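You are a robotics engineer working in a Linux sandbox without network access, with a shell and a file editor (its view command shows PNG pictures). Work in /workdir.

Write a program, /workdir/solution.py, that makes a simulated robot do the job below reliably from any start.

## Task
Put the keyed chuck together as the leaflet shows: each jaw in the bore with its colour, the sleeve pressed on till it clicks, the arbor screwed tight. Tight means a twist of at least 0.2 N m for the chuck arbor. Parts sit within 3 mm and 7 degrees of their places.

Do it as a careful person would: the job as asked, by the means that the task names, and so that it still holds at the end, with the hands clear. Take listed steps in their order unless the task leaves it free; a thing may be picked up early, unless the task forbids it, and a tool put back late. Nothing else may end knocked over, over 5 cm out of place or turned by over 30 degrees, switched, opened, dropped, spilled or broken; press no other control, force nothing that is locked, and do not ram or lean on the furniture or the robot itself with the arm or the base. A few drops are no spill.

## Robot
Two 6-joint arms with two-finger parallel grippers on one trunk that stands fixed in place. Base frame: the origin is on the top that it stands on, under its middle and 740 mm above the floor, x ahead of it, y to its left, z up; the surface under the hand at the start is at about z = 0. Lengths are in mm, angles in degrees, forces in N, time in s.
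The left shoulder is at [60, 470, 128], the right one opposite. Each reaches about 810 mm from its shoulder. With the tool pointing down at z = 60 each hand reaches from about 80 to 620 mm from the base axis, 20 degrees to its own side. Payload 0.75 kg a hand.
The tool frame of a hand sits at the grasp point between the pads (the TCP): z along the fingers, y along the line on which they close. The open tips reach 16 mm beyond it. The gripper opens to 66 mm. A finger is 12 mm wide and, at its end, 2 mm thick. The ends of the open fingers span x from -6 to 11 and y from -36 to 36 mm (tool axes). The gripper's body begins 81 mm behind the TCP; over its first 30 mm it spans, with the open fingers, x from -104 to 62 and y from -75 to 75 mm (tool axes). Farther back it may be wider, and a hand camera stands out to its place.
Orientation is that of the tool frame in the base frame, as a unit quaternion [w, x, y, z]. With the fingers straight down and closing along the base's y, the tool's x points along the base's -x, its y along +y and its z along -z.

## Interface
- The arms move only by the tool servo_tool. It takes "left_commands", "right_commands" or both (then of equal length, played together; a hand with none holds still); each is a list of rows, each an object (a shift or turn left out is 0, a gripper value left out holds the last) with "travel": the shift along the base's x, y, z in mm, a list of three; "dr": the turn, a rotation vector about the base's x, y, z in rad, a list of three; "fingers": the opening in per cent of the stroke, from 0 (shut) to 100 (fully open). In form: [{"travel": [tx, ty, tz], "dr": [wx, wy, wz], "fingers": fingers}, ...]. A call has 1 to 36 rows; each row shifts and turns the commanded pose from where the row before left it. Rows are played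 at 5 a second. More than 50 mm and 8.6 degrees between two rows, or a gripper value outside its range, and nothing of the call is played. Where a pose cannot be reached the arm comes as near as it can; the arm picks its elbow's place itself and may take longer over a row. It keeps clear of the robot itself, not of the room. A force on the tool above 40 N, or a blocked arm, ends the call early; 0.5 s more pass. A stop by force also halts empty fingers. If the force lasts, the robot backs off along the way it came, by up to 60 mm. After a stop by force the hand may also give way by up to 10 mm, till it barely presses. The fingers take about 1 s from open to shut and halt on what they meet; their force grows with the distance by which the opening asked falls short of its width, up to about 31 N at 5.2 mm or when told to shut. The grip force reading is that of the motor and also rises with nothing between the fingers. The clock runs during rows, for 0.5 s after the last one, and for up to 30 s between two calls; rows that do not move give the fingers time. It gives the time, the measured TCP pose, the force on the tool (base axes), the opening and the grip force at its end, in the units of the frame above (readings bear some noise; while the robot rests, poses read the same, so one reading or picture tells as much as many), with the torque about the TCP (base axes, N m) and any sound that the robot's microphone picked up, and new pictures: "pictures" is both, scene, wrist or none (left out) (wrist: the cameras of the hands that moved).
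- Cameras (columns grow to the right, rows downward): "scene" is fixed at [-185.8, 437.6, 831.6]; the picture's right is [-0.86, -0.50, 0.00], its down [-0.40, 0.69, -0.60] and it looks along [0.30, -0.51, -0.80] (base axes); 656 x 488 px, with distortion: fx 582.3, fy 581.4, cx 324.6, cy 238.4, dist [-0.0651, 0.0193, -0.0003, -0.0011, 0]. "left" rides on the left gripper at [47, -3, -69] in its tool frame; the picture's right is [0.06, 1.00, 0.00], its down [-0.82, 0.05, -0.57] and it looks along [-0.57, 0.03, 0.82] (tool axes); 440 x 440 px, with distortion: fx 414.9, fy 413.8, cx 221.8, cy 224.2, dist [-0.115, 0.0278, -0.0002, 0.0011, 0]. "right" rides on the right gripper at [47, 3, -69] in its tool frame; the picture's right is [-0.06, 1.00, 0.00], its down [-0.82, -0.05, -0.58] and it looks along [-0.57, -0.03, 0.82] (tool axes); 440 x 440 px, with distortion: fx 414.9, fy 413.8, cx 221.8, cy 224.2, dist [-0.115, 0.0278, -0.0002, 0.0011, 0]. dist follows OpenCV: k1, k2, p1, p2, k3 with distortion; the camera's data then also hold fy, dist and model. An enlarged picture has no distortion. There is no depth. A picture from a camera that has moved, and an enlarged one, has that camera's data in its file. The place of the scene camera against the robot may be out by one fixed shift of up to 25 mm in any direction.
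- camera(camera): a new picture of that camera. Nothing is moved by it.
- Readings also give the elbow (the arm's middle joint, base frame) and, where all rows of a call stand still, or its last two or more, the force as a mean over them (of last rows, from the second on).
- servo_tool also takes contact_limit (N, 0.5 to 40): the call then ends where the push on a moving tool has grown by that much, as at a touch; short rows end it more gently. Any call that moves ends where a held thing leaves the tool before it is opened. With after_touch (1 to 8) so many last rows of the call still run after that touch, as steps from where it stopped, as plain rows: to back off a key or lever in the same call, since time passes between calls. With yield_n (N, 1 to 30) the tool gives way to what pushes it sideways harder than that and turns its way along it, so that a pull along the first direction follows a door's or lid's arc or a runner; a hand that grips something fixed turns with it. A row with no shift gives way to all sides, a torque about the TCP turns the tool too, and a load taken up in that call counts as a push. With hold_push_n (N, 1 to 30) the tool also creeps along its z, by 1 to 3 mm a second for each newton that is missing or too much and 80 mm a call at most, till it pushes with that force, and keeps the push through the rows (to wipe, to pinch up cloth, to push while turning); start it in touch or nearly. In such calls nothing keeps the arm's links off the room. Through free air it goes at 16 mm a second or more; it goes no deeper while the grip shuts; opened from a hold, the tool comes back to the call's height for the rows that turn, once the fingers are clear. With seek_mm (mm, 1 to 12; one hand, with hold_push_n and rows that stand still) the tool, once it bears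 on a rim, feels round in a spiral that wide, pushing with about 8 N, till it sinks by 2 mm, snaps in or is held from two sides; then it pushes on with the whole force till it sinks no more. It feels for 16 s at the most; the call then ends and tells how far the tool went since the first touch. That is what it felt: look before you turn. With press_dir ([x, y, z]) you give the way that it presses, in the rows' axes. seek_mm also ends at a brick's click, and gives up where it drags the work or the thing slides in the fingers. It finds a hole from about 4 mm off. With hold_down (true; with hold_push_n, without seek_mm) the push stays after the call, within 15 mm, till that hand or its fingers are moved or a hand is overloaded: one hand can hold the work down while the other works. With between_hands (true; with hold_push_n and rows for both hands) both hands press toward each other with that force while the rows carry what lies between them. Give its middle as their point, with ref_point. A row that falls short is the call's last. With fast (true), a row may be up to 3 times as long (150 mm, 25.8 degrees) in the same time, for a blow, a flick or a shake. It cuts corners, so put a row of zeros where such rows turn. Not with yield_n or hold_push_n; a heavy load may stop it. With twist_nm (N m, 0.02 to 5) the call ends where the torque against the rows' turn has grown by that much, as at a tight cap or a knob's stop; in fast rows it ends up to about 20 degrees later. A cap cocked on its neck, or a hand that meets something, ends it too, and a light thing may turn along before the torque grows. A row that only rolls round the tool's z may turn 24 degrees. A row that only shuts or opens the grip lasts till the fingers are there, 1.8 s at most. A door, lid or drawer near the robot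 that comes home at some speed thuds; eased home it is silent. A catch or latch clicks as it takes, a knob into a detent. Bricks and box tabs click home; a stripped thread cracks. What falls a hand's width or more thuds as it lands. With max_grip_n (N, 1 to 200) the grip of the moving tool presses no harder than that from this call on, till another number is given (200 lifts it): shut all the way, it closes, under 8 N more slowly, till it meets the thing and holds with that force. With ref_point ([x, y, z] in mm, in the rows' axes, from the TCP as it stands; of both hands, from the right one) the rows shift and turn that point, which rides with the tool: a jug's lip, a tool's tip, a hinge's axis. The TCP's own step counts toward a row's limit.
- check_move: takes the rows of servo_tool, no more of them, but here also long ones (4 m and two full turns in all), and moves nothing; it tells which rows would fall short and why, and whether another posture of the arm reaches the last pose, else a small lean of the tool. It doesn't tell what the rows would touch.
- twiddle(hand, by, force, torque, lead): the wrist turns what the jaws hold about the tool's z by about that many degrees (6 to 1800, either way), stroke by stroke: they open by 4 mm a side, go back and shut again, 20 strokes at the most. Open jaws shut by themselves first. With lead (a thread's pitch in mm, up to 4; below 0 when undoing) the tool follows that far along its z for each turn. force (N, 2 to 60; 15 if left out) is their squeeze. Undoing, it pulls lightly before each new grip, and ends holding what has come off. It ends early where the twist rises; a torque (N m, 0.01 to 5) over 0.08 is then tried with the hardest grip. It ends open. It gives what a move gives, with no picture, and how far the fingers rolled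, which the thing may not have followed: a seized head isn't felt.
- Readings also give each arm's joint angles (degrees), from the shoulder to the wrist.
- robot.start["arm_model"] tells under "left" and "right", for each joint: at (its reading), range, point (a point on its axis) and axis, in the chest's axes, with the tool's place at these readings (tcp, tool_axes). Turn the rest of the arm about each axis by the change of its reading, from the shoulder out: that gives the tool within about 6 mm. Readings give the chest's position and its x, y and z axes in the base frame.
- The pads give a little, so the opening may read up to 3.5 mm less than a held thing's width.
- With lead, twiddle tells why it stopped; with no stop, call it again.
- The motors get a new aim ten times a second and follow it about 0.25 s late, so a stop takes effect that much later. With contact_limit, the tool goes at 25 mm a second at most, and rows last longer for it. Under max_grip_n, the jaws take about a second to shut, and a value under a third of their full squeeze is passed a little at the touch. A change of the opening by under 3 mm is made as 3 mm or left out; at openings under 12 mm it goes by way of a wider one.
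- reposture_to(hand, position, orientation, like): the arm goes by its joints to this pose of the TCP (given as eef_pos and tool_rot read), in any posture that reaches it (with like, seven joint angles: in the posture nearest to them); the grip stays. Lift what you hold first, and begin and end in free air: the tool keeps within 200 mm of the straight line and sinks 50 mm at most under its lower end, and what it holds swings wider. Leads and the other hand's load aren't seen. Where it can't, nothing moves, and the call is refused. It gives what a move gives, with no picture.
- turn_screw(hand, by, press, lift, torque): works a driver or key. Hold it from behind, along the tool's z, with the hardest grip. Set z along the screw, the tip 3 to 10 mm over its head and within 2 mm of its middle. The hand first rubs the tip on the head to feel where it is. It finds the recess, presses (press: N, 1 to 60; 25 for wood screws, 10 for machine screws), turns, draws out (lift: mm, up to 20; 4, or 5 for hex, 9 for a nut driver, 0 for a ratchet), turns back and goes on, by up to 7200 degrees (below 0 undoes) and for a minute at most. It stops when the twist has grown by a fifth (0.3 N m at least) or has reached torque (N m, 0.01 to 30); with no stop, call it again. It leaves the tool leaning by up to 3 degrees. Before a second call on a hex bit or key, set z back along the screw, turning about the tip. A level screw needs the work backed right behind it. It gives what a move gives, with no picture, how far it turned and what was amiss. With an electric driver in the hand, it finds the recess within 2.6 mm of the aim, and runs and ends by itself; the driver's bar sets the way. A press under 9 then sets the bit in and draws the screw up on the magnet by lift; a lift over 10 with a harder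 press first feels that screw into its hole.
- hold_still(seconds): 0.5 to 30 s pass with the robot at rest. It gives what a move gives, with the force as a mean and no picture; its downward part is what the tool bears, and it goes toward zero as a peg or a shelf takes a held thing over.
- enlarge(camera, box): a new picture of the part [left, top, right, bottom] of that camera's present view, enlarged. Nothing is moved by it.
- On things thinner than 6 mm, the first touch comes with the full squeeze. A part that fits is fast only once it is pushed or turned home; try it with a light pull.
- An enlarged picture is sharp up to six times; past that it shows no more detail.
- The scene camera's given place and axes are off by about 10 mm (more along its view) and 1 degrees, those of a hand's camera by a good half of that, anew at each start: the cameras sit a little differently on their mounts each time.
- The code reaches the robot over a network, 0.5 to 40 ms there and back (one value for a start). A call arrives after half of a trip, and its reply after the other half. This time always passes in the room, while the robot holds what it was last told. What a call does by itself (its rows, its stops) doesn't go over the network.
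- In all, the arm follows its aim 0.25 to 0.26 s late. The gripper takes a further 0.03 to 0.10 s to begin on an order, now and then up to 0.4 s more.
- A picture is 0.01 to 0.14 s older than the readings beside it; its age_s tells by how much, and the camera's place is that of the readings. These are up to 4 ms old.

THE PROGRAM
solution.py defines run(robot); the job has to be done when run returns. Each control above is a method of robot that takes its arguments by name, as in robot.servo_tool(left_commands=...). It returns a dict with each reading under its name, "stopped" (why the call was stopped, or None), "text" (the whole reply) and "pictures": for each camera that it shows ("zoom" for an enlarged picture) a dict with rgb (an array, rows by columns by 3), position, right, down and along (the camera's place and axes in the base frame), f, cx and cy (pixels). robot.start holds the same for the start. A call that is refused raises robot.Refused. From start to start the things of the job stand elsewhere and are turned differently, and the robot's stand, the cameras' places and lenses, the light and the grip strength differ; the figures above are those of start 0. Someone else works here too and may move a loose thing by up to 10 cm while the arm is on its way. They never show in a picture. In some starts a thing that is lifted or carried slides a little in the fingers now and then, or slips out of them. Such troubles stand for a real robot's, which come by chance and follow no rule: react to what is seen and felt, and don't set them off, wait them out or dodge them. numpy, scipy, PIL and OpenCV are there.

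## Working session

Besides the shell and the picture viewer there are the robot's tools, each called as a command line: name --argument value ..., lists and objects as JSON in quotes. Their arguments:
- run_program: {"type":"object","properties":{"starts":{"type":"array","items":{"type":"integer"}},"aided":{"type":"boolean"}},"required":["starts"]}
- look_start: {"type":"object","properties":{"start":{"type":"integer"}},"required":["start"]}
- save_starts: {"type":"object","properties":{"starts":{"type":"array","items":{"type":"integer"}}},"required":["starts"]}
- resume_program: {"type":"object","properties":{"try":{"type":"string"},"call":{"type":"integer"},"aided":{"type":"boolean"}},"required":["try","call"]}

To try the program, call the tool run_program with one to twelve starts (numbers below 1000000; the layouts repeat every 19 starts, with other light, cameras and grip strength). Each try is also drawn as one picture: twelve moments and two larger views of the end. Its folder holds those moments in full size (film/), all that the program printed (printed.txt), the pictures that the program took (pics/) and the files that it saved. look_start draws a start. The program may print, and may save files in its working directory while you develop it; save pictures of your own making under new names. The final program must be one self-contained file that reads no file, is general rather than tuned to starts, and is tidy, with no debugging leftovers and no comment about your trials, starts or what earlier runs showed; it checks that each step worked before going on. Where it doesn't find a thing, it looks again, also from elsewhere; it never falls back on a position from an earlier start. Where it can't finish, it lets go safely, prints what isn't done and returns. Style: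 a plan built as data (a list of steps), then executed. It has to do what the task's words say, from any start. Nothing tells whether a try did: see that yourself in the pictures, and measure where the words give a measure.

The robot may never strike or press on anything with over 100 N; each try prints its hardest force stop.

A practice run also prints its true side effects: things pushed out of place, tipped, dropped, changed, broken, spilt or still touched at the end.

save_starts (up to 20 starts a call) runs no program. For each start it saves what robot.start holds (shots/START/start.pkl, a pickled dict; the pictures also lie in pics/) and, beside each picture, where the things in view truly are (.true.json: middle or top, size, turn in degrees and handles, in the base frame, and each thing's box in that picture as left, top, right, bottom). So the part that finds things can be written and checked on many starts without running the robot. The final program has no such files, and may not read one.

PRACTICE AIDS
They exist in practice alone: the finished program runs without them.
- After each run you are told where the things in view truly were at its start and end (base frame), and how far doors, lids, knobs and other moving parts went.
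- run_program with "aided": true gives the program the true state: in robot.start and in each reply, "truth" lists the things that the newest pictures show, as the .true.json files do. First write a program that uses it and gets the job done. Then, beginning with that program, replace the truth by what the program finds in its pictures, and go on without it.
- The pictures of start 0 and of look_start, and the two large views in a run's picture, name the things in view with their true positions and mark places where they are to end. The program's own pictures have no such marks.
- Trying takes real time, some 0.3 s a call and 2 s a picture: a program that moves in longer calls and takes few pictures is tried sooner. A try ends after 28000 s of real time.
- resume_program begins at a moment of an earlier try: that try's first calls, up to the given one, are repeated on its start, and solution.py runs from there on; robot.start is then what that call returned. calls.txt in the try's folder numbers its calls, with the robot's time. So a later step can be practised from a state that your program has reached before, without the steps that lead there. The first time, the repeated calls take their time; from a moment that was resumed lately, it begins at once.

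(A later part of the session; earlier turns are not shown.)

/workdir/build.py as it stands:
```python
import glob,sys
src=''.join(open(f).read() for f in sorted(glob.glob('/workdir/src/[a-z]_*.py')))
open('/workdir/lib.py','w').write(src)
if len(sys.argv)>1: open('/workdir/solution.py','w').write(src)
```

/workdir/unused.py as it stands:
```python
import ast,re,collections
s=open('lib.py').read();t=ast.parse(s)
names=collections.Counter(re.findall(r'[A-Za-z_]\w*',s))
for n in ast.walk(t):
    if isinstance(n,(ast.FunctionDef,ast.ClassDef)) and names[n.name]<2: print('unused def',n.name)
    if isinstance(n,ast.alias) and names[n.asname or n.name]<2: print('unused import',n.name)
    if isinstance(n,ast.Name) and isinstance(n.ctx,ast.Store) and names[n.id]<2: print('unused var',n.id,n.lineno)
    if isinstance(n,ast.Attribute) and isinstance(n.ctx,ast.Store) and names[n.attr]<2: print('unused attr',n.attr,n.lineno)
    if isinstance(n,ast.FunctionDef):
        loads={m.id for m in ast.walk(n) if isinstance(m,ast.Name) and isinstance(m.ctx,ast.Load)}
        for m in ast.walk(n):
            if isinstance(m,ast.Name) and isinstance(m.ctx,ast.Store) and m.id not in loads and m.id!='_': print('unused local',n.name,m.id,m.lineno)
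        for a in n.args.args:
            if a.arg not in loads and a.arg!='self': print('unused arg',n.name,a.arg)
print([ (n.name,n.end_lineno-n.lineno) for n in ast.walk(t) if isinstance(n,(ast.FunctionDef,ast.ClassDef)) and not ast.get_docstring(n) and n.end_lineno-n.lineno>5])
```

```bash
cd /workdir && python build.py x && python -m py_compile solution.py && awk 'length>120' solution.py | wc -l && python unused.py; diff tmp/solution_v4.py solution.py; cp solution.py tmp/solution_v5.py; rm -rf tmp/src_v5; cp -r src tmp/src_v5
```

```text
0
unused local forget level 617
unused local forget level 618
[('body_shape', 15), ('jaw_shape', 6), ('arbor_shape', 7), ('fingers_shape', 8), ('make_parts', 16), ('run', 9), ('__init__', 7), ('edges', 9), ('__init__', 6), ('project', 8), ('__init__', 16), ('level', 10), ('sighting', 6), ('solve', 15), ('__init__', 6), ('view_in', 6), ('__init__', 6), ('look_at', 7)]
1173c1173,1174
<         self.held, self.grasp, self.hold, self.first_hold, self.clarity = part, grasp, hold, hold, 0
---
>         self.held, self.grasp, self.hold, self.first_hold = part, grasp, hold, hold
>         self.clarity, self.missed_hole = 0, False
1229c1230
<     grasps = [grasp._replace(cost=grasp.cost + 3 * ramp(slant, 22, 4) + 2 * (slant > 48))
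---
>     grasps = [grasp._replace(cost=grasp.cost + 5.5 * ramp(slant, 22, 4) + 2 * (slant > 48))
1233a1235
>             + grasps_at(askew[1::3], 9, (14,), False, 9, aside=0, step=15, play=6)
1575c1577
<     holes = [hole for hole in world.holders(part) if part.kind == 'jaw'
---
>     holes = [hole for hole in world.holders(part) if part.kind == 'jaw' and not (hand.held and hand.missed_hole)
2080c2082
<         if rival > max(1.15 * clarity + (1.5 if clarity < .75 * hand.clarity else 6), 9):
---
>         if rival > max(1.15 * clarity + (1.5 if clarity < .75 * hand.clarity - 2 else 6), 9):
2185c2187,2188
<             lift = shift(0, 0, 30 if part.kind in ('jaw', 'arbor') and rest[2, 2] > .9 else 14)
---
>             upright = part.kind in ('jaw', 'arbor') and rest[2, 2] > .9
>             lift = shift(0, 0, 30 if upright else 14)
2192c2195,2198
<         self.slide_in(hand, hand.pose, shift(0, 0, -1) @ grip, 3)
---
>         if not self.slide_in(hand, hand.pose, shift(0, 0, -1) @ grip, 3, 14) and upright and not hand.missed_hole:
>             hand.missed_hole = True
>             hand.play(hand.straight(hand.reachable(lift @ grip)), pace=8)
>             raise Trouble('the %s does not go into the rack' % part.name)
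```

run_program --starts '[169,170,171,172,173,174,175,176]'

```text
start 169: the program ran to its end; ended at 1293 s after 616 calls; force stops 0; side effects: none; picture: runs/082_start169/film.png
truly, at the start (base frame, mm): chuck body on its stand middle [139.0, -25.0, 50.0], turned -43.0 degrees; red chuck jaw middle [128.0, 236.0, 36.0], turned -96.0 degrees; yellow chuck jaw middle [123.0, 181.0, 36.0], turned -96.0 degrees; blue chuck jaw middle [117.0, 127.0, 36.0], turned -96.0 degrees; split nut half middle [-4.0, 255.0, 14.0], turned -151.0 degrees; split nut half middle [173.0, 292.0, 5.0], turned -102.0 degrees; back ring middle [75.0, -302.0, 20.0], turned -76.0 degrees; knurled sleeve middle [106.0, -207.0, 28.0], turned 134.0 degrees; chuck arbor middle [151.0, -358.0, 13.0], turned -14.0 degrees; chuck leaflet middle [356.0, -93.0, 133.0], turned -95.0 degrees; jaw board middle [78.0, 186.0, 16.0], turned -96.0 degrees; sleeve board middle [102.0, -245.0, 13.0], turned -76.0 degrees
truly, at the end (base frame, mm): chuck body on its stand middle [139.0, -24.0, 50.0], turned -42.0 degrees; red chuck jaw middle [147.0, -15.0, 56.0], turned -137.0 degrees; yellow chuck jaw middle [127.0, -21.0, 56.0], turned -128.0 degrees; split nut half middle [130.0, -15.0, 67.0], turned 138.0 degrees; split nut half middle [148.0, -32.0, 67.0], turned -40.0 degrees; back ring middle [139.0, -24.0, 99.0], turned -69.0 degrees; knurled sleeve middle [139.0, -24.0, 76.0], turned 141.0 degrees; chuck arbor middle [139.0, -24.0, 120.0], turned -35.0 degrees; sleeve board middle [101.0, -246.0, 13.0], turned -76.0 degrees; jaw board middle [78.0, 186.0, 16.0], turned -96.0 degrees; chuck leaflet middle [356.0, -93.0, 133.0], turned -95.0 degrees
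back ring: the right arm was stopped: stopped in row 6 (right hand): the held thing left the tool; the commanded pose is now the measured one
the chuck is assembled

start 170: the program ran to its end; ended at 1193 s after 542 calls; force stops 0; side effects: none; picture: runs/082_start170/film.png
truly, at the start (base frame, mm): chuck body on its stand middle [142.0, 23.0, 50.0], turned -114.0 degrees; red chuck jaw middle [206.0, 285.0, 36.0], turned -92.0 degrees; yellow chuck jaw middle [204.0, 230.0, 36.0], turned -92.0 degrees; blue chuck jaw middle [202.0, 175.0, 36.0], turned -92.0 degrees; split nut half middle [149.0, 195.0, 14.0], turned 50.0 degrees; split nut half middle [90.0, 132.0, 12.0], turned 112.0 degrees; back ring middle [105.0, -233.0, 20.0], turned -90.0 degrees; knurled sleeve middle [158.0, -101.0, 28.0], turned 172.0 degrees; chuck arbor middle [211.0, -200.0, 39.0], turned -64.0 degrees; chuck leaflet middle [405.0, 58.0, 133.0], turned -91.0 degrees; sleeve board middle [144.0, -185.0, 13.0], turned -90.0 degrees; jaw board middle [159.0, 231.0, 16.0], turned -92.0 degrees
truly, at the end (base frame, mm): chuck body on its stand middle [142.0, 23.0, 50.0], turned -114.0 degrees; red chuck jaw middle [153.0, 18.0, 56.0], turned -69.0 degrees; yellow chuck jaw middle [140.0, 36.0, 56.0], turned 39.0 degrees; split nut half middle [146.0, 34.0, 67.0], turned 66.0 degrees; split nut half middle [137.0, 11.0, 67.0], turned -113.0 degrees; back ring middle [141.0, 23.0, 99.0], turned -106.0 degrees; knurled sleeve middle [142.0, 23.0, 76.0], turned 117.0 degrees; chuck arbor middle [142.0, 23.0, 120.0], turned -105.0 degrees; jaw board middle [159.0, 231.0, 16.0], turned -92.0 degrees; sleeve board middle [144.0, -185.0, 13.0], turned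 -90.0 degrees; chuck leaflet middle [405.0, 58.0, 133.0], turned -91.0 degrees
the chuck is assembled

start 171: the program ran to its end; ended at 1281 s after 564 calls; force stops 0; side effects: none; picture: runs/082_start171/film.png
truly, at the start (base frame, mm): chuck body on its stand middle [135.0, 22.0, 50.0], turned 128.0 degrees; red chuck jaw middle [205.0, 283.0, 36.0], turned -95.0 degrees; yellow chuck jaw middle [200.0, 228.0, 36.0], turned -95.0 degrees; blue chuck jaw middle [194.0, 173.0, 36.0], turned -95.0 degrees; split nut half middle [52.0, 167.0, 14.0], turned 13.0 degrees; split nut half middle [223.0, 325.0, 11.0], turned 131.0 degrees; back ring middle [87.0, -223.0, 20.0], turned -89.0 degrees; knurled sleeve middle [47.0, -125.0, 28.0], turned -100.0 degrees; chuck arbor middle [184.0, -288.0, 16.0], turned -89.0 degrees; chuck leaflet middle [388.0, 28.0, 133.0], turned -94.0 degrees; jaw board middle [155.0, 232.0, 16.0], turned -95.0 degrees; sleeve board middle [126.0, -175.0, 13.0], turned -89.0 degrees
truly, at the end (base frame, mm): chuck body on its stand middle [135.0, 22.0, 50.0], turned 128.0 degrees; red chuck jaw middle [125.0, 14.0, 56.0], turned -75.0 degrees; yellow chuck jaw middle [147.0, 17.0, 56.0], turned -175.0 degrees; blue chuck jaw middle [133.0, 35.0, 56.0], turned 162.0 degrees; split nut half middle [127.0, 33.0, 67.0], turned 126.0 degrees; split nut half middle [142.0, 13.0, 67.0], turned -53.0 degrees; back ring middle [135.0, 22.0, 99.0], turned -103.0 degrees; knurled sleeve middle [135.0, 22.0, 76.0], turned -70.0 degrees; chuck arbor middle [135.0, 22.0, 120.0], turned -52.0 degrees; jaw board middle [155.0, 232.0, 16.0], turned -95.0 degrees; sleeve board middle [126.0, -175.0, 13.0], turned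 -89.0 degrees
the chuck is assembled

start 172: the program ran to its end; ended at 1474 s after 669 calls; force stops 0; side effects: none; picture: runs/082_start172/film.png
truly, at the start (base frame, mm): chuck body on its stand middle [128.0, 9.0, 50.0], turned 64.0 degrees; red chuck jaw middle [205.0, 335.0, 36.0], turned -81.0 degrees; yellow chuck jaw middle [214.0, 281.0, 36.0], turned -81.0 degrees; blue chuck jaw middle [222.0, 227.0, 36.0], turned -81.0 degrees; split nut half middle [80.0, 243.0, 12.0], turned -108.0 degrees; split nut half middle [172.0, 225.0, 14.0], turned -96.0 degrees; back ring middle [89.0, -253.0, 20.0], turned -78.0 degrees; knurled sleeve middle [158.0, -118.0, 28.0], turned -142.0 degrees; chuck arbor middle [126.0, -314.0, 13.0], turned -12.0 degrees; chuck leaflet middle [412.0, 16.0, 133.0], turned -88.0 degrees; sleeve board middle [119.0, -198.0, 13.0], turned -78.0 degrees; jaw board middle [169.0, 274.0, 16.0], turned -81.0 degrees
truly, at the end (base frame, mm): chuck body on its stand middle [128.0, 9.0, 50.0], turned 64.0 degrees; yellow chuck jaw middle [129.0, -3.0, 56.0], turned -46.0 degrees; blue chuck jaw middle [139.0, 16.0, 56.0], turned 41.0 degrees; split nut half middle [123.0, -2.0, 67.0], turned -116.0 degrees; split nut half middle [133.0, 20.0, 67.0], turned 63.0 degrees; back ring middle [128.0, 9.0, 99.0], turned -92.0 degrees; knurled sleeve middle [128.0, 9.0, 76.0], turned 169.0 degrees; chuck arbor middle [128.0, 9.0, 120.0], turned -3.0 degrees; jaw board middle [169.0, 274.0, 16.0], turned -81.0 degrees; sleeve board middle [119.0, -198.0, 13.0], turned -78.0 degrees
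tightening of the arbor: the fingers did not close properly on the arbor
tightening of the arbor: the arbor has shifted
the chuck is assembled

start 173: the program ran to its end; ended at 1262 s after 582 calls; force stops 0; side effects: none; picture: runs/082_start173/film.png
truly, at the start (base frame, mm): chuck body on its stand middle [194.0, 22.0, 50.0], turned 153.0 degrees; red chuck jaw middle [186.0, 313.0, 36.0], turned -74.0 degrees; yellow chuck jaw middle [202.0, 260.0, 36.0], turned -74.0 degrees; blue chuck jaw middle [217.0, 207.0, 36.0], turned -74.0 degrees; split nut half middle [60.0, 306.0, 14.0], turned 83.0 degrees; split nut half middle [138.0, 164.0, 14.0], turned 107.0 degrees; back ring middle [137.0, -263.0, 20.0], turned -81.0 degrees; knurled sleeve middle [179.0, -155.0, 28.0], turned 9.0 degrees; chuck arbor middle [2.0, -210.0, 13.0], turned 121.0 degrees; chuck leaflet middle [406.0, -44.0, 133.0], turned -86.0 degrees; jaw board middle [158.0, 248.0, 16.0], turned -74.0 degrees; sleeve board middle [170.0, -209.0, 13.0], turned -81.0 degrees
truly, at the end (base frame, mm): chuck body on its stand middle [194.0, 22.0, 50.0], turned 153.0 degrees; red chuck jaw middle [188.0, 11.0, 56.0], turned -94.0 degrees; yellow chuck jaw middle [206.0, 23.0, 56.0], turned -22.0 degrees; blue chuck jaw middle [187.0, 33.0, 56.0], turned 124.0 degrees; split nut half middle [205.0, 17.0, 67.0], turned -26.0 degrees; split nut half middle [183.0, 28.0, 67.0], turned 153.0 degrees; back ring middle [193.0, 22.0, 99.0], turned -67.0 degrees; knurled sleeve middle [194.0, 22.0, 76.0], turned -36.0 degrees; chuck arbor middle [194.0, 22.0, 120.0], turned -115.0 degrees; jaw board middle [158.0, 248.0, 16.0], turned -74.0 degrees; sleeve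 board middle [170.0, -209.0, 13.0], turned -81.0 degrees; chuck leaflet middle [406.0, -44.0, 133.0], turned -86.0 degrees
the chuck is assembled

start 174: the program ran to its end; ended at 1258 s after 550 calls; force stops 0; side effects: none; picture: runs/082_start174/film.png
truly, at the start (base frame, mm): chuck body on its stand middle [129.0, 21.0, 50.0], turned 116.0 degrees; red chuck jaw middle [169.0, 286.0, 36.0], turned -106.0 degrees; yellow chuck jaw middle [154.0, 233.0, 36.0], turned -106.0 degrees; blue chuck jaw middle [139.0, 180.0, 36.0], turned -106.0 degrees; split nut half middle [38.0, 264.0, 14.0], turned -25.0 degrees; split nut half middle [99.0, 194.0, 14.0], turned -30.0 degrees; back ring middle [77.0, -243.0, 20.0], turned -102.0 degrees; knurled sleeve middle [69.0, -167.0, 28.0], turned 163.0 degrees; chuck arbor middle [74.0, -325.0, 12.0], turned -131.0 degrees; chuck leaflet middle [367.0, 51.0, 133.0], turned -95.0 degrees; jaw board middle [111.0, 246.0, 16.0], turned -106.0 degrees; sleeve board middle [126.0, -204.0, 13.0], turned -102.0 degrees
truly, at the end (base frame, mm): chuck body on its stand middle [129.0, 22.0, 50.0], turned 116.0 degrees; red chuck jaw middle [117.0, 16.0, 56.0], turned -127.0 degrees; blue chuck jaw middle [129.0, 34.0, 56.0], turned -12.0 degrees; split nut half middle [124.0, 32.0, 67.0], turned 117.0 degrees; split nut half middle [134.0, 10.0, 67.0], turned -65.0 degrees; back ring middle [129.0, 21.0, 99.0], turned -115.0 degrees; knurled sleeve middle [129.0, 22.0, 76.0], turned 139.0 degrees; chuck arbor middle [129.0, 22.0, 120.0], turned 97.0 degrees; jaw board middle [111.0, 246.0, 16.0], turned -106.0 degrees; sleeve board middle [126.0, -204.0, 13.0], turned -102.0 degrees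; chuck leaflet middle [367.0, 51.0, 133.0], turned -95.0 degrees
the chuck is assembled

start 175: the program ran to its end; ended at 1249 s after 569 calls; force stops 0; side effects: none; picture: runs/082_start175/film.png
truly, at the start (base frame, mm): chuck body on its stand middle [160.0, 9.0, 50.0], turned 68.0 degrees; red chuck jaw middle [212.0, 291.0, 36.0], turned -85.0 degrees; yellow chuck jaw middle [217.0, 236.0, 36.0], turned -85.0 degrees; blue chuck jaw middle [222.0, 182.0, 36.0], turned -85.0 degrees; split nut half middle [164.0, 212.0, 14.0], turned -177.0 degrees; split nut half middle [106.0, 147.0, 14.0], turned -112.0 degrees; back ring middle [37.0, -238.0, 20.0], turned -97.0 degrees; knurled sleeve middle [133.0, -141.0, 28.0], turned -87.0 degrees; chuck arbor middle [55.0, -311.0, 14.0], turned -103.0 degrees; chuck leaflet middle [415.0, 40.0, 133.0], turned -94.0 degrees; jaw board middle [172.0, 232.0, 16.0], turned -85.0 degrees; sleeve board middle [83.0, -195.0, 13.0], turned -97.0 degrees
truly, at the end (base frame, mm): chuck body on its stand middle [160.0, 9.0, 50.0], turned 68.0 degrees; yellow chuck jaw middle [162.0, -3.0, 56.0], turned 75.0 degrees; blue chuck jaw middle [170.0, 17.0, 56.0], turned 125.0 degrees; split nut half middle [156.0, -2.0, 67.0], turned -112.0 degrees; split nut half middle [165.0, 21.0, 67.0], turned 68.0 degrees; back ring middle [161.0, 10.0, 99.0], turned -59.0 degrees; knurled sleeve middle [160.0, 9.0, 76.0], turned -52.0 degrees; chuck arbor middle [160.0, 9.0, 120.0], turned -104.0 degrees; jaw board middle [172.0, 232.0, 16.0], turned -85.0 degrees; sleeve board middle [83.0, -195.0, 13.0], turned -97.0 degrees; chuck leaflet middle [415.0, 40.0, 133.0], turned -94.0 degrees
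arbor: the right arm was stopped: stopped in row 6 (right hand): the held thing left the tool; the commanded pose is now the measured one
the chuck is assembled

start 176: the program ran to its end; ended at 1186 s after 525 calls; force stops 0; side effects: none; picture: runs/082_start176/film.png
truly, at the start (base frame, mm): chuck body on its stand middle [179.0, 36.0, 50.0], turned -169.0 degrees; red chuck jaw middle [163.0, 293.0, 36.0], turned -80.0 degrees; yellow chuck jaw middle [173.0, 238.0, 36.0], turned -80.0 degrees; blue chuck jaw middle [183.0, 184.0, 36.0], turned -80.0 degrees; split nut half middle [100.0, 214.0, 14.0], turned -124.0 degrees; split nut half middle [173.0, 138.0, 13.0], turned 66.0 degrees; back ring middle [106.0, -245.0, 20.0], turned -70.0 degrees; knurled sleeve middle [139.0, -112.0, 28.0], turned -44.0 degrees; chuck arbor middle [210.0, -178.0, 39.0], turned 103.0 degrees; chuck leaflet middle [405.0, -8.0, 133.0], turned -79.0 degrees; jaw board middle [129.0, 230.0, 16.0], turned -80.0 degrees; sleeve board middle [127.0, -186.0, 13.0], turned -70.0 degrees
truly, at the end (base frame, mm): chuck body on its stand middle [178.0, 37.0, 50.0], turned -169.0 degrees; red chuck jaw middle [181.0, 24.0, 56.0], turned -139.0 degrees; blue chuck jaw middle [166.0, 41.0, 56.0], turned -173.0 degrees; split nut half middle [166.0, 35.0, 67.0], turned -170.0 degrees; split nut half middle [190.0, 39.0, 67.0], turned 10.0 degrees; back ring middle [178.0, 36.0, 99.0], turned -104.0 degrees; knurled sleeve middle [178.0, 37.0, 76.0], turned -19.0 degrees; chuck arbor middle [178.0, 37.0, 120.0], turned -115.0 degrees; jaw board middle [129.0, 230.0, 16.0], turned -80.0 degrees; sleeve board middle [127.0, -187.0, 13.0], turned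 -70.0 degrees
the chuck is assembled
```

View /workdir/runs/082_start172/film.png

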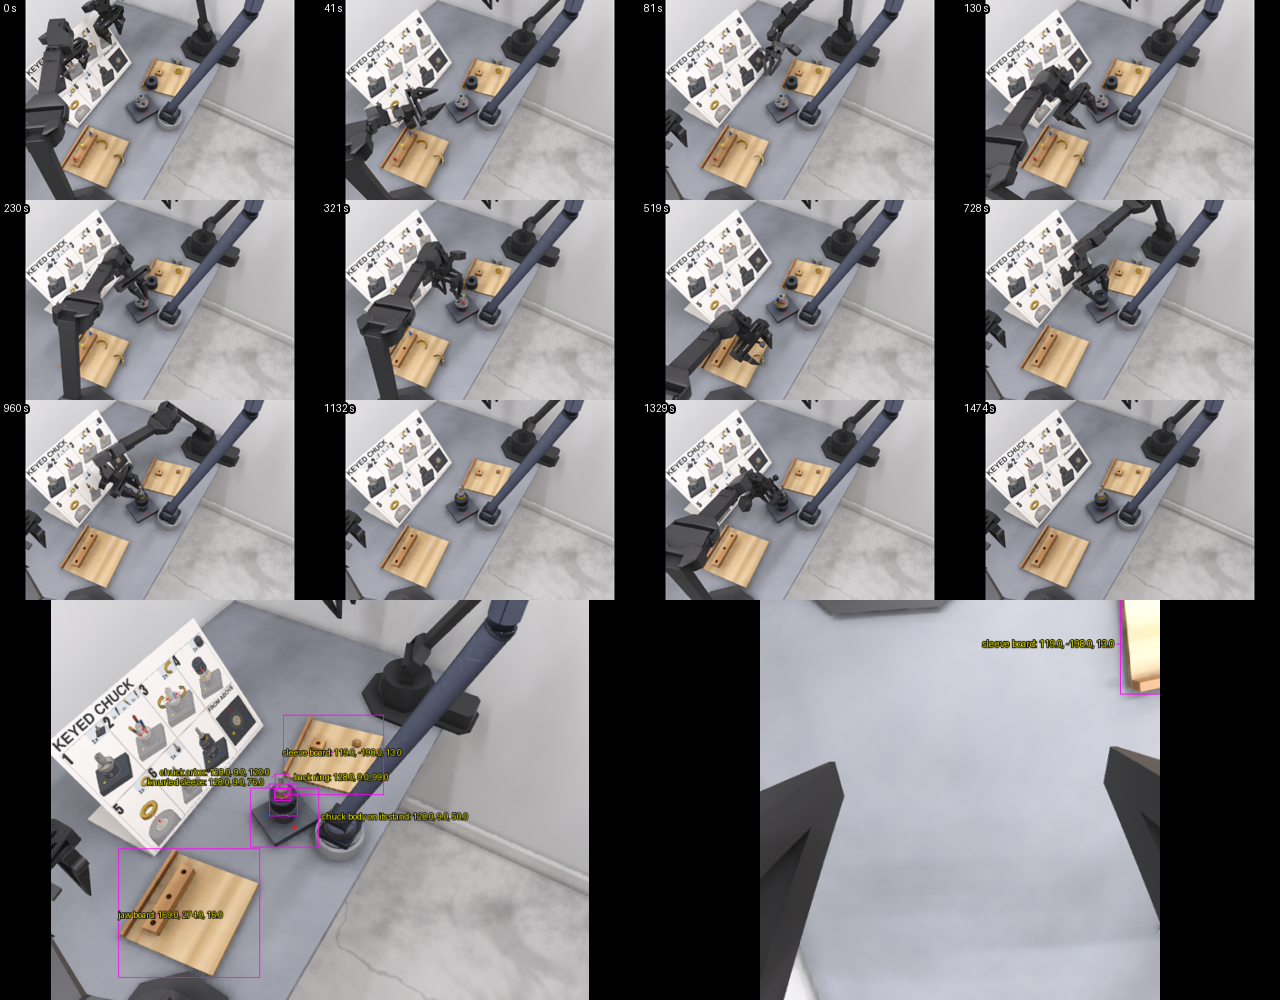

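```bash
cd /workdir && tail -90 runs/082_start172/calls.txt | cut -c1-160 | awk 'NR%6==0'; ls runs/082_start172 runs/082_start172/film; ls runs/082_start172/pics | tail -30
```

```text
585 1271.4 s servo_tool
591 1288.0 s servo_tool
597 1302.2 s servo_tool
603 1318.5 s servo_tool
609 1333.8 s servo_tool
615 1352.3 s servo_tool
621 1372.1 s servo_tool
627 1391.2 s servo_tool
633 1402.5 s servo_tool
639 1416.2 s servo_tool
645 1430.0 s camera
651 1440.9 s servo_tool
657 1450.5 s servo_tool
663 1462.5 s servo_tool
669 1474.0 s servo_tool
runs/082_start172:
calls.txt
film
film.png
pics
printed.txt
solution.py

runs/082_start172/film:
00_0s.png
01_41s.png
02_81s.png
03_130s.png
04_230s.png
05_321s.png
06_519s.png
07_728s.png
08_960s.png
09_1132s.png
10_1329s.png
11_1474s.png
585_right.json
585_right.png
590_left.json
590_left.png
613_left.json
613_left.png
636_left.json
636_left.png
662_left.json
662_left.png
683_left.json
683_left.png
692_left.json
692_left.png
694_left.json
694_left.png
696_left.json
696_left.png
698_left.json
698_left.png
701_left.json
701_left.png
703_left.json
703_left.png
712_left.json
712_left.png
721_left.json
721_left.png
723_left.json
723_left.png
```

run_program --starts '[177,178,179,180,181,182,183,184]'

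```text
start 177: the program ran to its end; ended at 1422 s after 642 calls; force stops 0; side effects: none; picture: runs/083_start177/film.png
truly, at the start (base frame, mm): chuck body on its stand middle [132.0, 1.0, 50.0], turned -102.0 degrees; red chuck jaw middle [191.0, 301.0, 36.0], turned -81.0 degrees; yellow chuck jaw middle [200.0, 246.0, 36.0], turned -81.0 degrees; blue chuck jaw middle [208.0, 192.0, 36.0], turned -81.0 degrees; split nut half middle [137.0, 134.0, 12.0], turned 169.0 degrees; split nut half middle [140.0, 333.0, 14.0], turned -74.0 degrees; back ring middle [86.0, -255.0, 20.0], turned -104.0 degrees; knurled sleeve middle [44.0, -151.0, 26.0], turned -137.0 degrees; chuck arbor middle [44.0, -303.0, 14.0], turned -123.0 degrees; chuck leaflet middle [409.0, -48.0, 133.0], turned -84.0 degrees; sleeve board middle [136.0, -218.0, 13.0], turned -104.0 degrees; jaw board middle [155.0, 240.0, 16.0], turned -81.0 degrees
truly, at the end (base frame, mm): chuck body on its stand middle [132.0, 2.0, 50.0], turned -102.0 degrees; red chuck jaw middle [144.0, -1.0, 56.0], turned 54.0 degrees; yellow chuck jaw middle [128.0, 14.0, 56.0], turned -106.0 degrees; blue chuck jaw middle [123.0, -8.0, 56.0], turned -97.0 degrees; split nut half middle [135.0, 14.0, 67.0], turned 79.0 degrees; split nut half middle [130.0, -10.0, 67.0], turned -100.0 degrees; back ring middle [132.0, 2.0, 99.0], turned -97.0 degrees; knurled sleeve middle [132.0, 2.0, 76.0], turned 169.0 degrees; chuck arbor middle [132.0, 2.0, 120.0], turned -103.0 degrees; jaw board middle [155.0, 241.0, 16.0], turned -81.0 degrees; sleeve board middle [136.0, -218.0, 13.0], turned -104.0 degrees; chuck leaflet middle [409.0, -48.0, 133.0], turned -84.0 degrees
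the chuck is assembled

start 178: the program ran to its end; ended at 1253 s after 572 calls; force stops 0; side effects: none; picture: runs/083_start178/film.png
truly, at the start (base frame, mm): chuck body on its stand middle [130.0, 24.0, 50.0], turned 117.0 degrees; red chuck jaw middle [137.0, 316.0, 36.0], turned -62.0 degrees; yellow chuck jaw middle [163.0, 267.0, 36.0], turned -62.0 degrees; blue chuck jaw middle [188.0, 219.0, 36.0], turned -62.0 degrees; split nut half middle [131.0, 149.0, 13.0], turned -5.0 degrees; split nut half middle [83.0, 190.0, 14.0], turned 117.0 degrees; back ring middle [95.0, -231.0, 20.0], turned -81.0 degrees; knurled sleeve middle [160.0, -126.0, 28.0], turned 6.0 degrees; chuck arbor middle [10.0, -201.0, 12.0], turned 176.0 degrees; chuck leaflet middle [403.0, 36.0, 133.0], turned -97.0 degrees; jaw board middle [123.0, 246.0, 16.0], turned -62.0 degrees; sleeve board middle [127.0, -177.0, 13.0], turned -81.0 degrees
truly, at the end (base frame, mm): chuck body on its stand middle [130.0, 24.0, 50.0], turned 117.0 degrees; red chuck jaw middle [119.0, 18.0, 56.0], turned -70.0 degrees; yellow chuck jaw middle [141.0, 17.0, 56.0], turned -44.0 degrees; blue chuck jaw middle [131.0, 37.0, 56.0], turned 97.0 degrees; split nut half middle [136.0, 13.0, 67.0], turned -61.0 degrees; split nut half middle [124.0, 35.0, 67.0], turned 118.0 degrees; back ring middle [130.0, 24.0, 99.0], turned -114.0 degrees; knurled sleeve middle [130.0, 24.0, 76.0], turned 35.0 degrees; chuck arbor middle [130.0, 24.0, 120.0], turned -89.0 degrees; jaw board middle [123.0, 246.0, 16.0], turned -62.0 degrees; sleeve board middle [127.0, -177.0, 13.0], turned -81.0 degrees; chuck leaflet middle [403.0, 36.0, 133.0], turned -97.0 degrees
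the chuck is assembled

start 179: the program ran to its end; ended at 1272 s after 558 calls; force stops 0; side effects: none; picture: runs/083_start179/film.png
truly, at the start (base frame, mm): chuck body on its stand middle [147.0, 43.0, 50.0], turned -147.0 degrees; red chuck jaw middle [211.0, 294.0, 36.0], turned -92.0 degrees; yellow chuck jaw middle [210.0, 239.0, 36.0], turned -92.0 degrees; blue chuck jaw middle [208.0, 184.0, 36.0], turned -92.0 degrees; split nut half middle [77.0, 292.0, 14.0], turned 22.0 degrees; split nut half middle [160.0, 288.0, 14.0], turned -108.0 degrees; back ring middle [100.0, -249.0, 20.0], turned -94.0 degrees; knurled sleeve middle [178.0, -149.0, 28.0], turned 154.0 degrees; chuck arbor middle [42.0, -318.0, 13.0], turned 30.0 degrees; chuck leaflet middle [408.0, -48.0, 133.0], turned -82.0 degrees; jaw board middle [165.0, 240.0, 16.0], turned -92.0 degrees; sleeve board middle [143.0, -203.0, 13.0], turned -94.0 degrees
truly, at the end (base frame, mm): chuck body on its stand middle [147.0, 44.0, 50.0], turned -147.0 degrees; red chuck jaw middle [154.0, 33.0, 56.0], turned 90.0 degrees; blue chuck jaw middle [134.0, 43.0, 56.0], turned 175.0 degrees; split nut half middle [156.0, 51.0, 67.0], turned 34.0 degrees; split nut half middle [136.0, 37.0, 67.0], turned -147.0 degrees; back ring middle [147.0, 43.0, 99.0], turned -86.0 degrees; knurled sleeve middle [147.0, 44.0, 76.0], turned 88.0 degrees; chuck arbor middle [147.0, 44.0, 120.0], turned -20.0 degrees; jaw board middle [165.0, 241.0, 16.0], turned -92.0 degrees; sleeve board middle [143.0, -203.0, 13.0], turned -94.0 degrees; chuck leaflet middle [408.0, -48.0, 133.0], turned -82.0 degrees
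the chuck is assembled

start 180: the program ran to its end; ended at 1981 s after 895 calls; force stops 0; side effects: none; picture: runs/083_start180/film.png
truly, at the start (base frame, mm): chuck body on its stand middle [172.0, 23.0, 50.0], turned -62.0 degrees; red chuck jaw middle [185.0, 296.0, 36.0], turned -95.0 degrees; yellow chuck jaw middle [180.0, 241.0, 36.0], turned -95.0 degrees; blue chuck jaw middle [176.0, 186.0, 36.0], turned -95.0 degrees; split nut half middle [35.0, 244.0, 12.0], turned 160.0 degrees; split nut half middle [132.0, 204.0, 14.0], turned -1.0 degrees; back ring middle [123.0, -229.0, 20.0], turned -100.0 degrees; knurled sleeve middle [175.0, -110.0, 28.0], turned 84.0 degrees; chuck arbor middle [6.0, -202.0, 13.0], turned 50.0 degrees; chuck leaflet middle [404.0, 91.0, 133.0], turned -93.0 degrees; sleeve board middle [171.0, -189.0, 13.0], turned -100.0 degrees; jaw board middle [135.0, 245.0, 16.0], turned -95.0 degrees
truly, at the end (base frame, mm): chuck body on its stand middle [172.0, 23.0, 50.0], turned -62.0 degrees; red chuck jaw middle [183.0, 29.0, 56.0], turned 49.0 degrees; blue chuck jaw middle [171.0, 10.0, 56.0], turned -9.0 degrees; split nut half middle [166.0, 34.0, 67.0], turned 119.0 degrees; split nut half middle [178.0, 12.0, 67.0], turned -61.0 degrees; back ring middle [172.0, 23.0, 99.0], turned -65.0 degrees; knurled sleeve middle [172.0, 23.0, 76.0], turned -64.0 degrees; chuck arbor middle [172.0, 23.0, 120.0], turned -114.0 degrees; jaw board middle [135.0, 245.0, 16.0], turned -95.0 degrees; sleeve board middle [171.0, -189.0, 13.0], turned -100.0 degrees; chuck leaflet middle [404.0, 91.0, 133.0], turned -93.0 degrees
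closing of the nut: the nut does not close
sleeve: the sleeve cannot be fitted as it is held
closing of the nut: the first nut half is not on the chuck
the chuck is assembled

start 181: the program ran to its end; ended at 1346 s after 595 calls; force stops 0; side effects: none; picture: runs/083_start181/film.png
truly, at the start (base frame, mm): chuck body on its stand middle [188.0, -25.0, 50.0], turned 165.0 degrees; red chuck jaw middle [202.0, 210.0, 36.0], turned -99.0 degrees; yellow chuck jaw middle [194.0, 155.0, 36.0], turned -99.0 degrees; blue chuck jaw middle [186.0, 101.0, 36.0], turned -99.0 degrees; split nut half middle [139.0, 288.0, 5.0], turned -106.0 degrees; split nut half middle [29.0, 113.0, 12.0], turned -130.0 degrees; back ring middle [82.0, -294.0, 20.0], turned -87.0 degrees; knurled sleeve middle [163.0, -152.0, 28.0], turned 57.0 degrees; chuck arbor middle [147.0, -334.0, 22.0], turned -72.0 degrees; chuck leaflet middle [411.0, 50.0, 133.0], turned -84.0 degrees; jaw board middle [149.0, 162.0, 16.0], turned -99.0 degrees; sleeve board middle [120.0, -244.0, 13.0], turned -87.0 degrees
truly, at the end (base frame, mm): chuck body on its stand middle [188.0, -25.0, 50.0], turned 165.0 degrees; yellow chuck jaw middle [200.0, -21.0, 56.0], turned -131.0 degrees; blue chuck jaw middle [179.0, -16.0, 56.0], turned -116.0 degrees; split nut half middle [176.0, -21.0, 67.0], turned 166.0 degrees; split nut half middle [200.0, -28.0, 67.0], turned -14.0 degrees; back ring middle [187.0, -25.0, 99.0], turned -64.0 degrees; knurled sleeve middle [188.0, -25.0, 76.0], turned 122.0 degrees; chuck arbor middle [188.0, -25.0, 120.0], turned -133.0 degrees; sleeve board middle [120.0, -245.0, 13.0], turned -87.0 degrees; jaw board middle [149.0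, 163.0, 16.0], turned -98.0 degrees; chuck leaflet middle [411.0, 50.0, 133.0], turned -84.0 degrees
the chuck is assembled

start 182: the program ran to its end; ended at 1329 s after 609 calls; force stops 0; side effects: none; picture: runs/083_start182/film.png
truly, at the start (base frame, mm): chuck body on its stand middle [181.0, 42.0, 50.0], turned -39.0 degrees; red chuck jaw middle [186.0, 296.0, 36.0], turned -95.0 degrees; yellow chuck jaw middle [180.0, 241.0, 36.0], turned -95.0 degrees; blue chuck jaw middle [175.0, 186.0, 36.0], turned -95.0 degrees; split nut half middle [128.0, 337.0, 13.0], turned 18.0 degrees; split nut half middle [45.0, 246.0, 13.0], turned 108.0 degrees; back ring middle [54.0, -237.0, 20.0], turned -110.0 degrees; knurled sleeve middle [51.0, -151.0, 28.0], turned -54.0 degrees; chuck arbor middle [120.0, -249.0, 22.0], turned 88.0 degrees; chuck leaflet middle [399.0, 2.0, 133.0], turned -84.0 degrees; jaw board middle [136.0, 245.0, 16.0], turned -95.0 degrees; sleeve board middle [108.0, -205.0, 13.0], turned -110.0 degrees
truly, at the end (base frame, mm): chuck body on its stand middle [216.0, -12.0, 50.0], turned -42.0 degrees; red chuck jaw middle [224.0, -3.0, 56.0], turned -157.0 degrees; yellow chuck jaw middle [203.0, -10.0, 56.0], turned -72.0 degrees; split nut half middle [207.0, -4.0, 67.0], turned 135.0 degrees; split nut half middle [224.0, -21.0, 67.0], turned -44.0 degrees; back ring middle [216.0, -12.0, 99.0], turned -87.0 degrees; knurled sleeve middle [216.0, -12.0, 76.0], turned -73.0 degrees; chuck arbor middle [216.0, -12.0, 120.0], turned -93.0 degrees; jaw board middle [136.0, 246.0, 16.0], turned -95.0 degrees; sleeve board middle [108.0, -205.0, 13.0], turned -110.0 degrees
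tightening of the arbor: the fingers did not close properly on the arbor
the chuck is assembled

start 183: the program ran to its end; ended at 1107 s after 521 calls; force stops 0; side effects: none; picture: runs/083_start183/film.png
truly, at the start (base frame, mm): chuck body on its stand middle [188.0, 10.0, 50.0], turned -9.0 degrees; red chuck jaw middle [210.0, 253.0, 36.0], turned -83.0 degrees; yellow chuck jaw middle [217.0, 198.0, 36.0], turned -83.0 degrees; blue chuck jaw middle [223.0, 143.0, 36.0], turned -83.0 degrees; split nut half middle [98.0, 167.0, 14.0], turned -23.0 degrees; split nut half middle [131.0, 289.0, 11.0], turned 112.0 degrees; back ring middle [116.0, -224.0, 20.0], turned -92.0 degrees; knurled sleeve middle [175.0, -118.0, 28.0], turned 173.0 degrees; chuck arbor middle [216.0, -288.0, 14.0], turned -97.0 degrees; chuck leaflet middle [401.0, -13.0, 133.0], turned -92.0 degrees; jaw board middle [172.0, 193.0, 16.0], turned -83.0 degrees; sleeve board middle [158.0, -178.0, 13.0], turned -92.0 degrees
truly, at the end (base frame, mm): chuck body on its stand middle [188.0, 10.0, 50.0], turned -8.0 degrees; red chuck jaw middle [189.0, 23.0, 56.0], turned 13.0 degrees; blue chuck jaw middle [198.0, 2.0, 56.0], turned -74.0 degrees; split nut half middle [200.0, 9.0, 67.0], turned -9.0 degrees; split nut half middle [175.0, 12.0, 67.0], turned 170.0 degrees; back ring middle [187.0, 10.0, 99.0], turned -91.0 degrees; knurled sleeve middle [188.0, 10.0, 76.0], turned 148.0 degrees; chuck arbor middle [188.0, 10.0, 120.0], turned -67.0 degrees; jaw board middle [172.0, 193.0, 16.0], turned -83.0 degrees; sleeve board middle [158.0, -178.0, 13.0], turned -92.0 degrees
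the chuck is assembled

start 184: the program ran to its end; ended at 1189 s after 546 calls; force stops 0; side effects: none; picture: runs/083_start184/film.png
truly, at the start (base frame, mm): chuck body on its stand middle [163.0, 1.0, 50.0], turned -157.0 degrees; red chuck jaw middle [168.0, 278.0, 36.0], turned -83.0 degrees; yellow chuck jaw middle [174.0, 223.0, 36.0], turned -83.0 degrees; blue chuck jaw middle [181.0, 169.0, 36.0], turned -83.0 degrees; split nut half middle [109.0, 293.0, 14.0], turned -148.0 degrees; split nut half middle [80.0, 203.0, 14.0], turned -47.0 degrees; back ring middle [39.0, -267.0, 20.0], turned -77.0 degrees; knurled sleeve middle [81.0, -167.0, 28.0], turned -170.0 degrees; chuck arbor middle [117.0, -281.0, 22.0], turned -158.0 degrees; chuck leaflet middle [379.0, 44.0, 133.0], turned -86.0 degrees; jaw board middle [130.0, 218.0, 16.0], turned -83.0 degrees; sleeve board middle [67.0, -211.0, 13.0], turned -77.0 degrees
truly, at the end (base frame, mm): chuck body on its stand middle [163.0, 1.0, 50.0], turned -157.0 degrees; red chuck jaw middle [168.0, -10.0, 56.0], turned -37.0 degrees; yellow chuck jaw middle [171.0, 11.0, 56.0], turned 150.0 degrees; split nut half middle [152.0, -3.0, 67.0], turned -155.0 degrees; split nut half middle [175.0, 6.0, 67.0], turned 23.0 degrees; back ring middle [163.0, 1.0, 99.0], turned -65.0 degrees; knurled sleeve middle [163.0, 1.0, 76.0], turned -153.0 degrees; chuck arbor middle [163.0, 1.0, 120.0], turned -40.0 degrees; jaw board middle [130.0, 218.0, 16.0], turned -83.0 degrees; sleeve board middle [67.0, -211.0, 13.0], turned -77.0 degrees; chuck leaflet middle [381.0, 45.0, 133.0], turned -86.0 degrees
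the chuck is assembled
```

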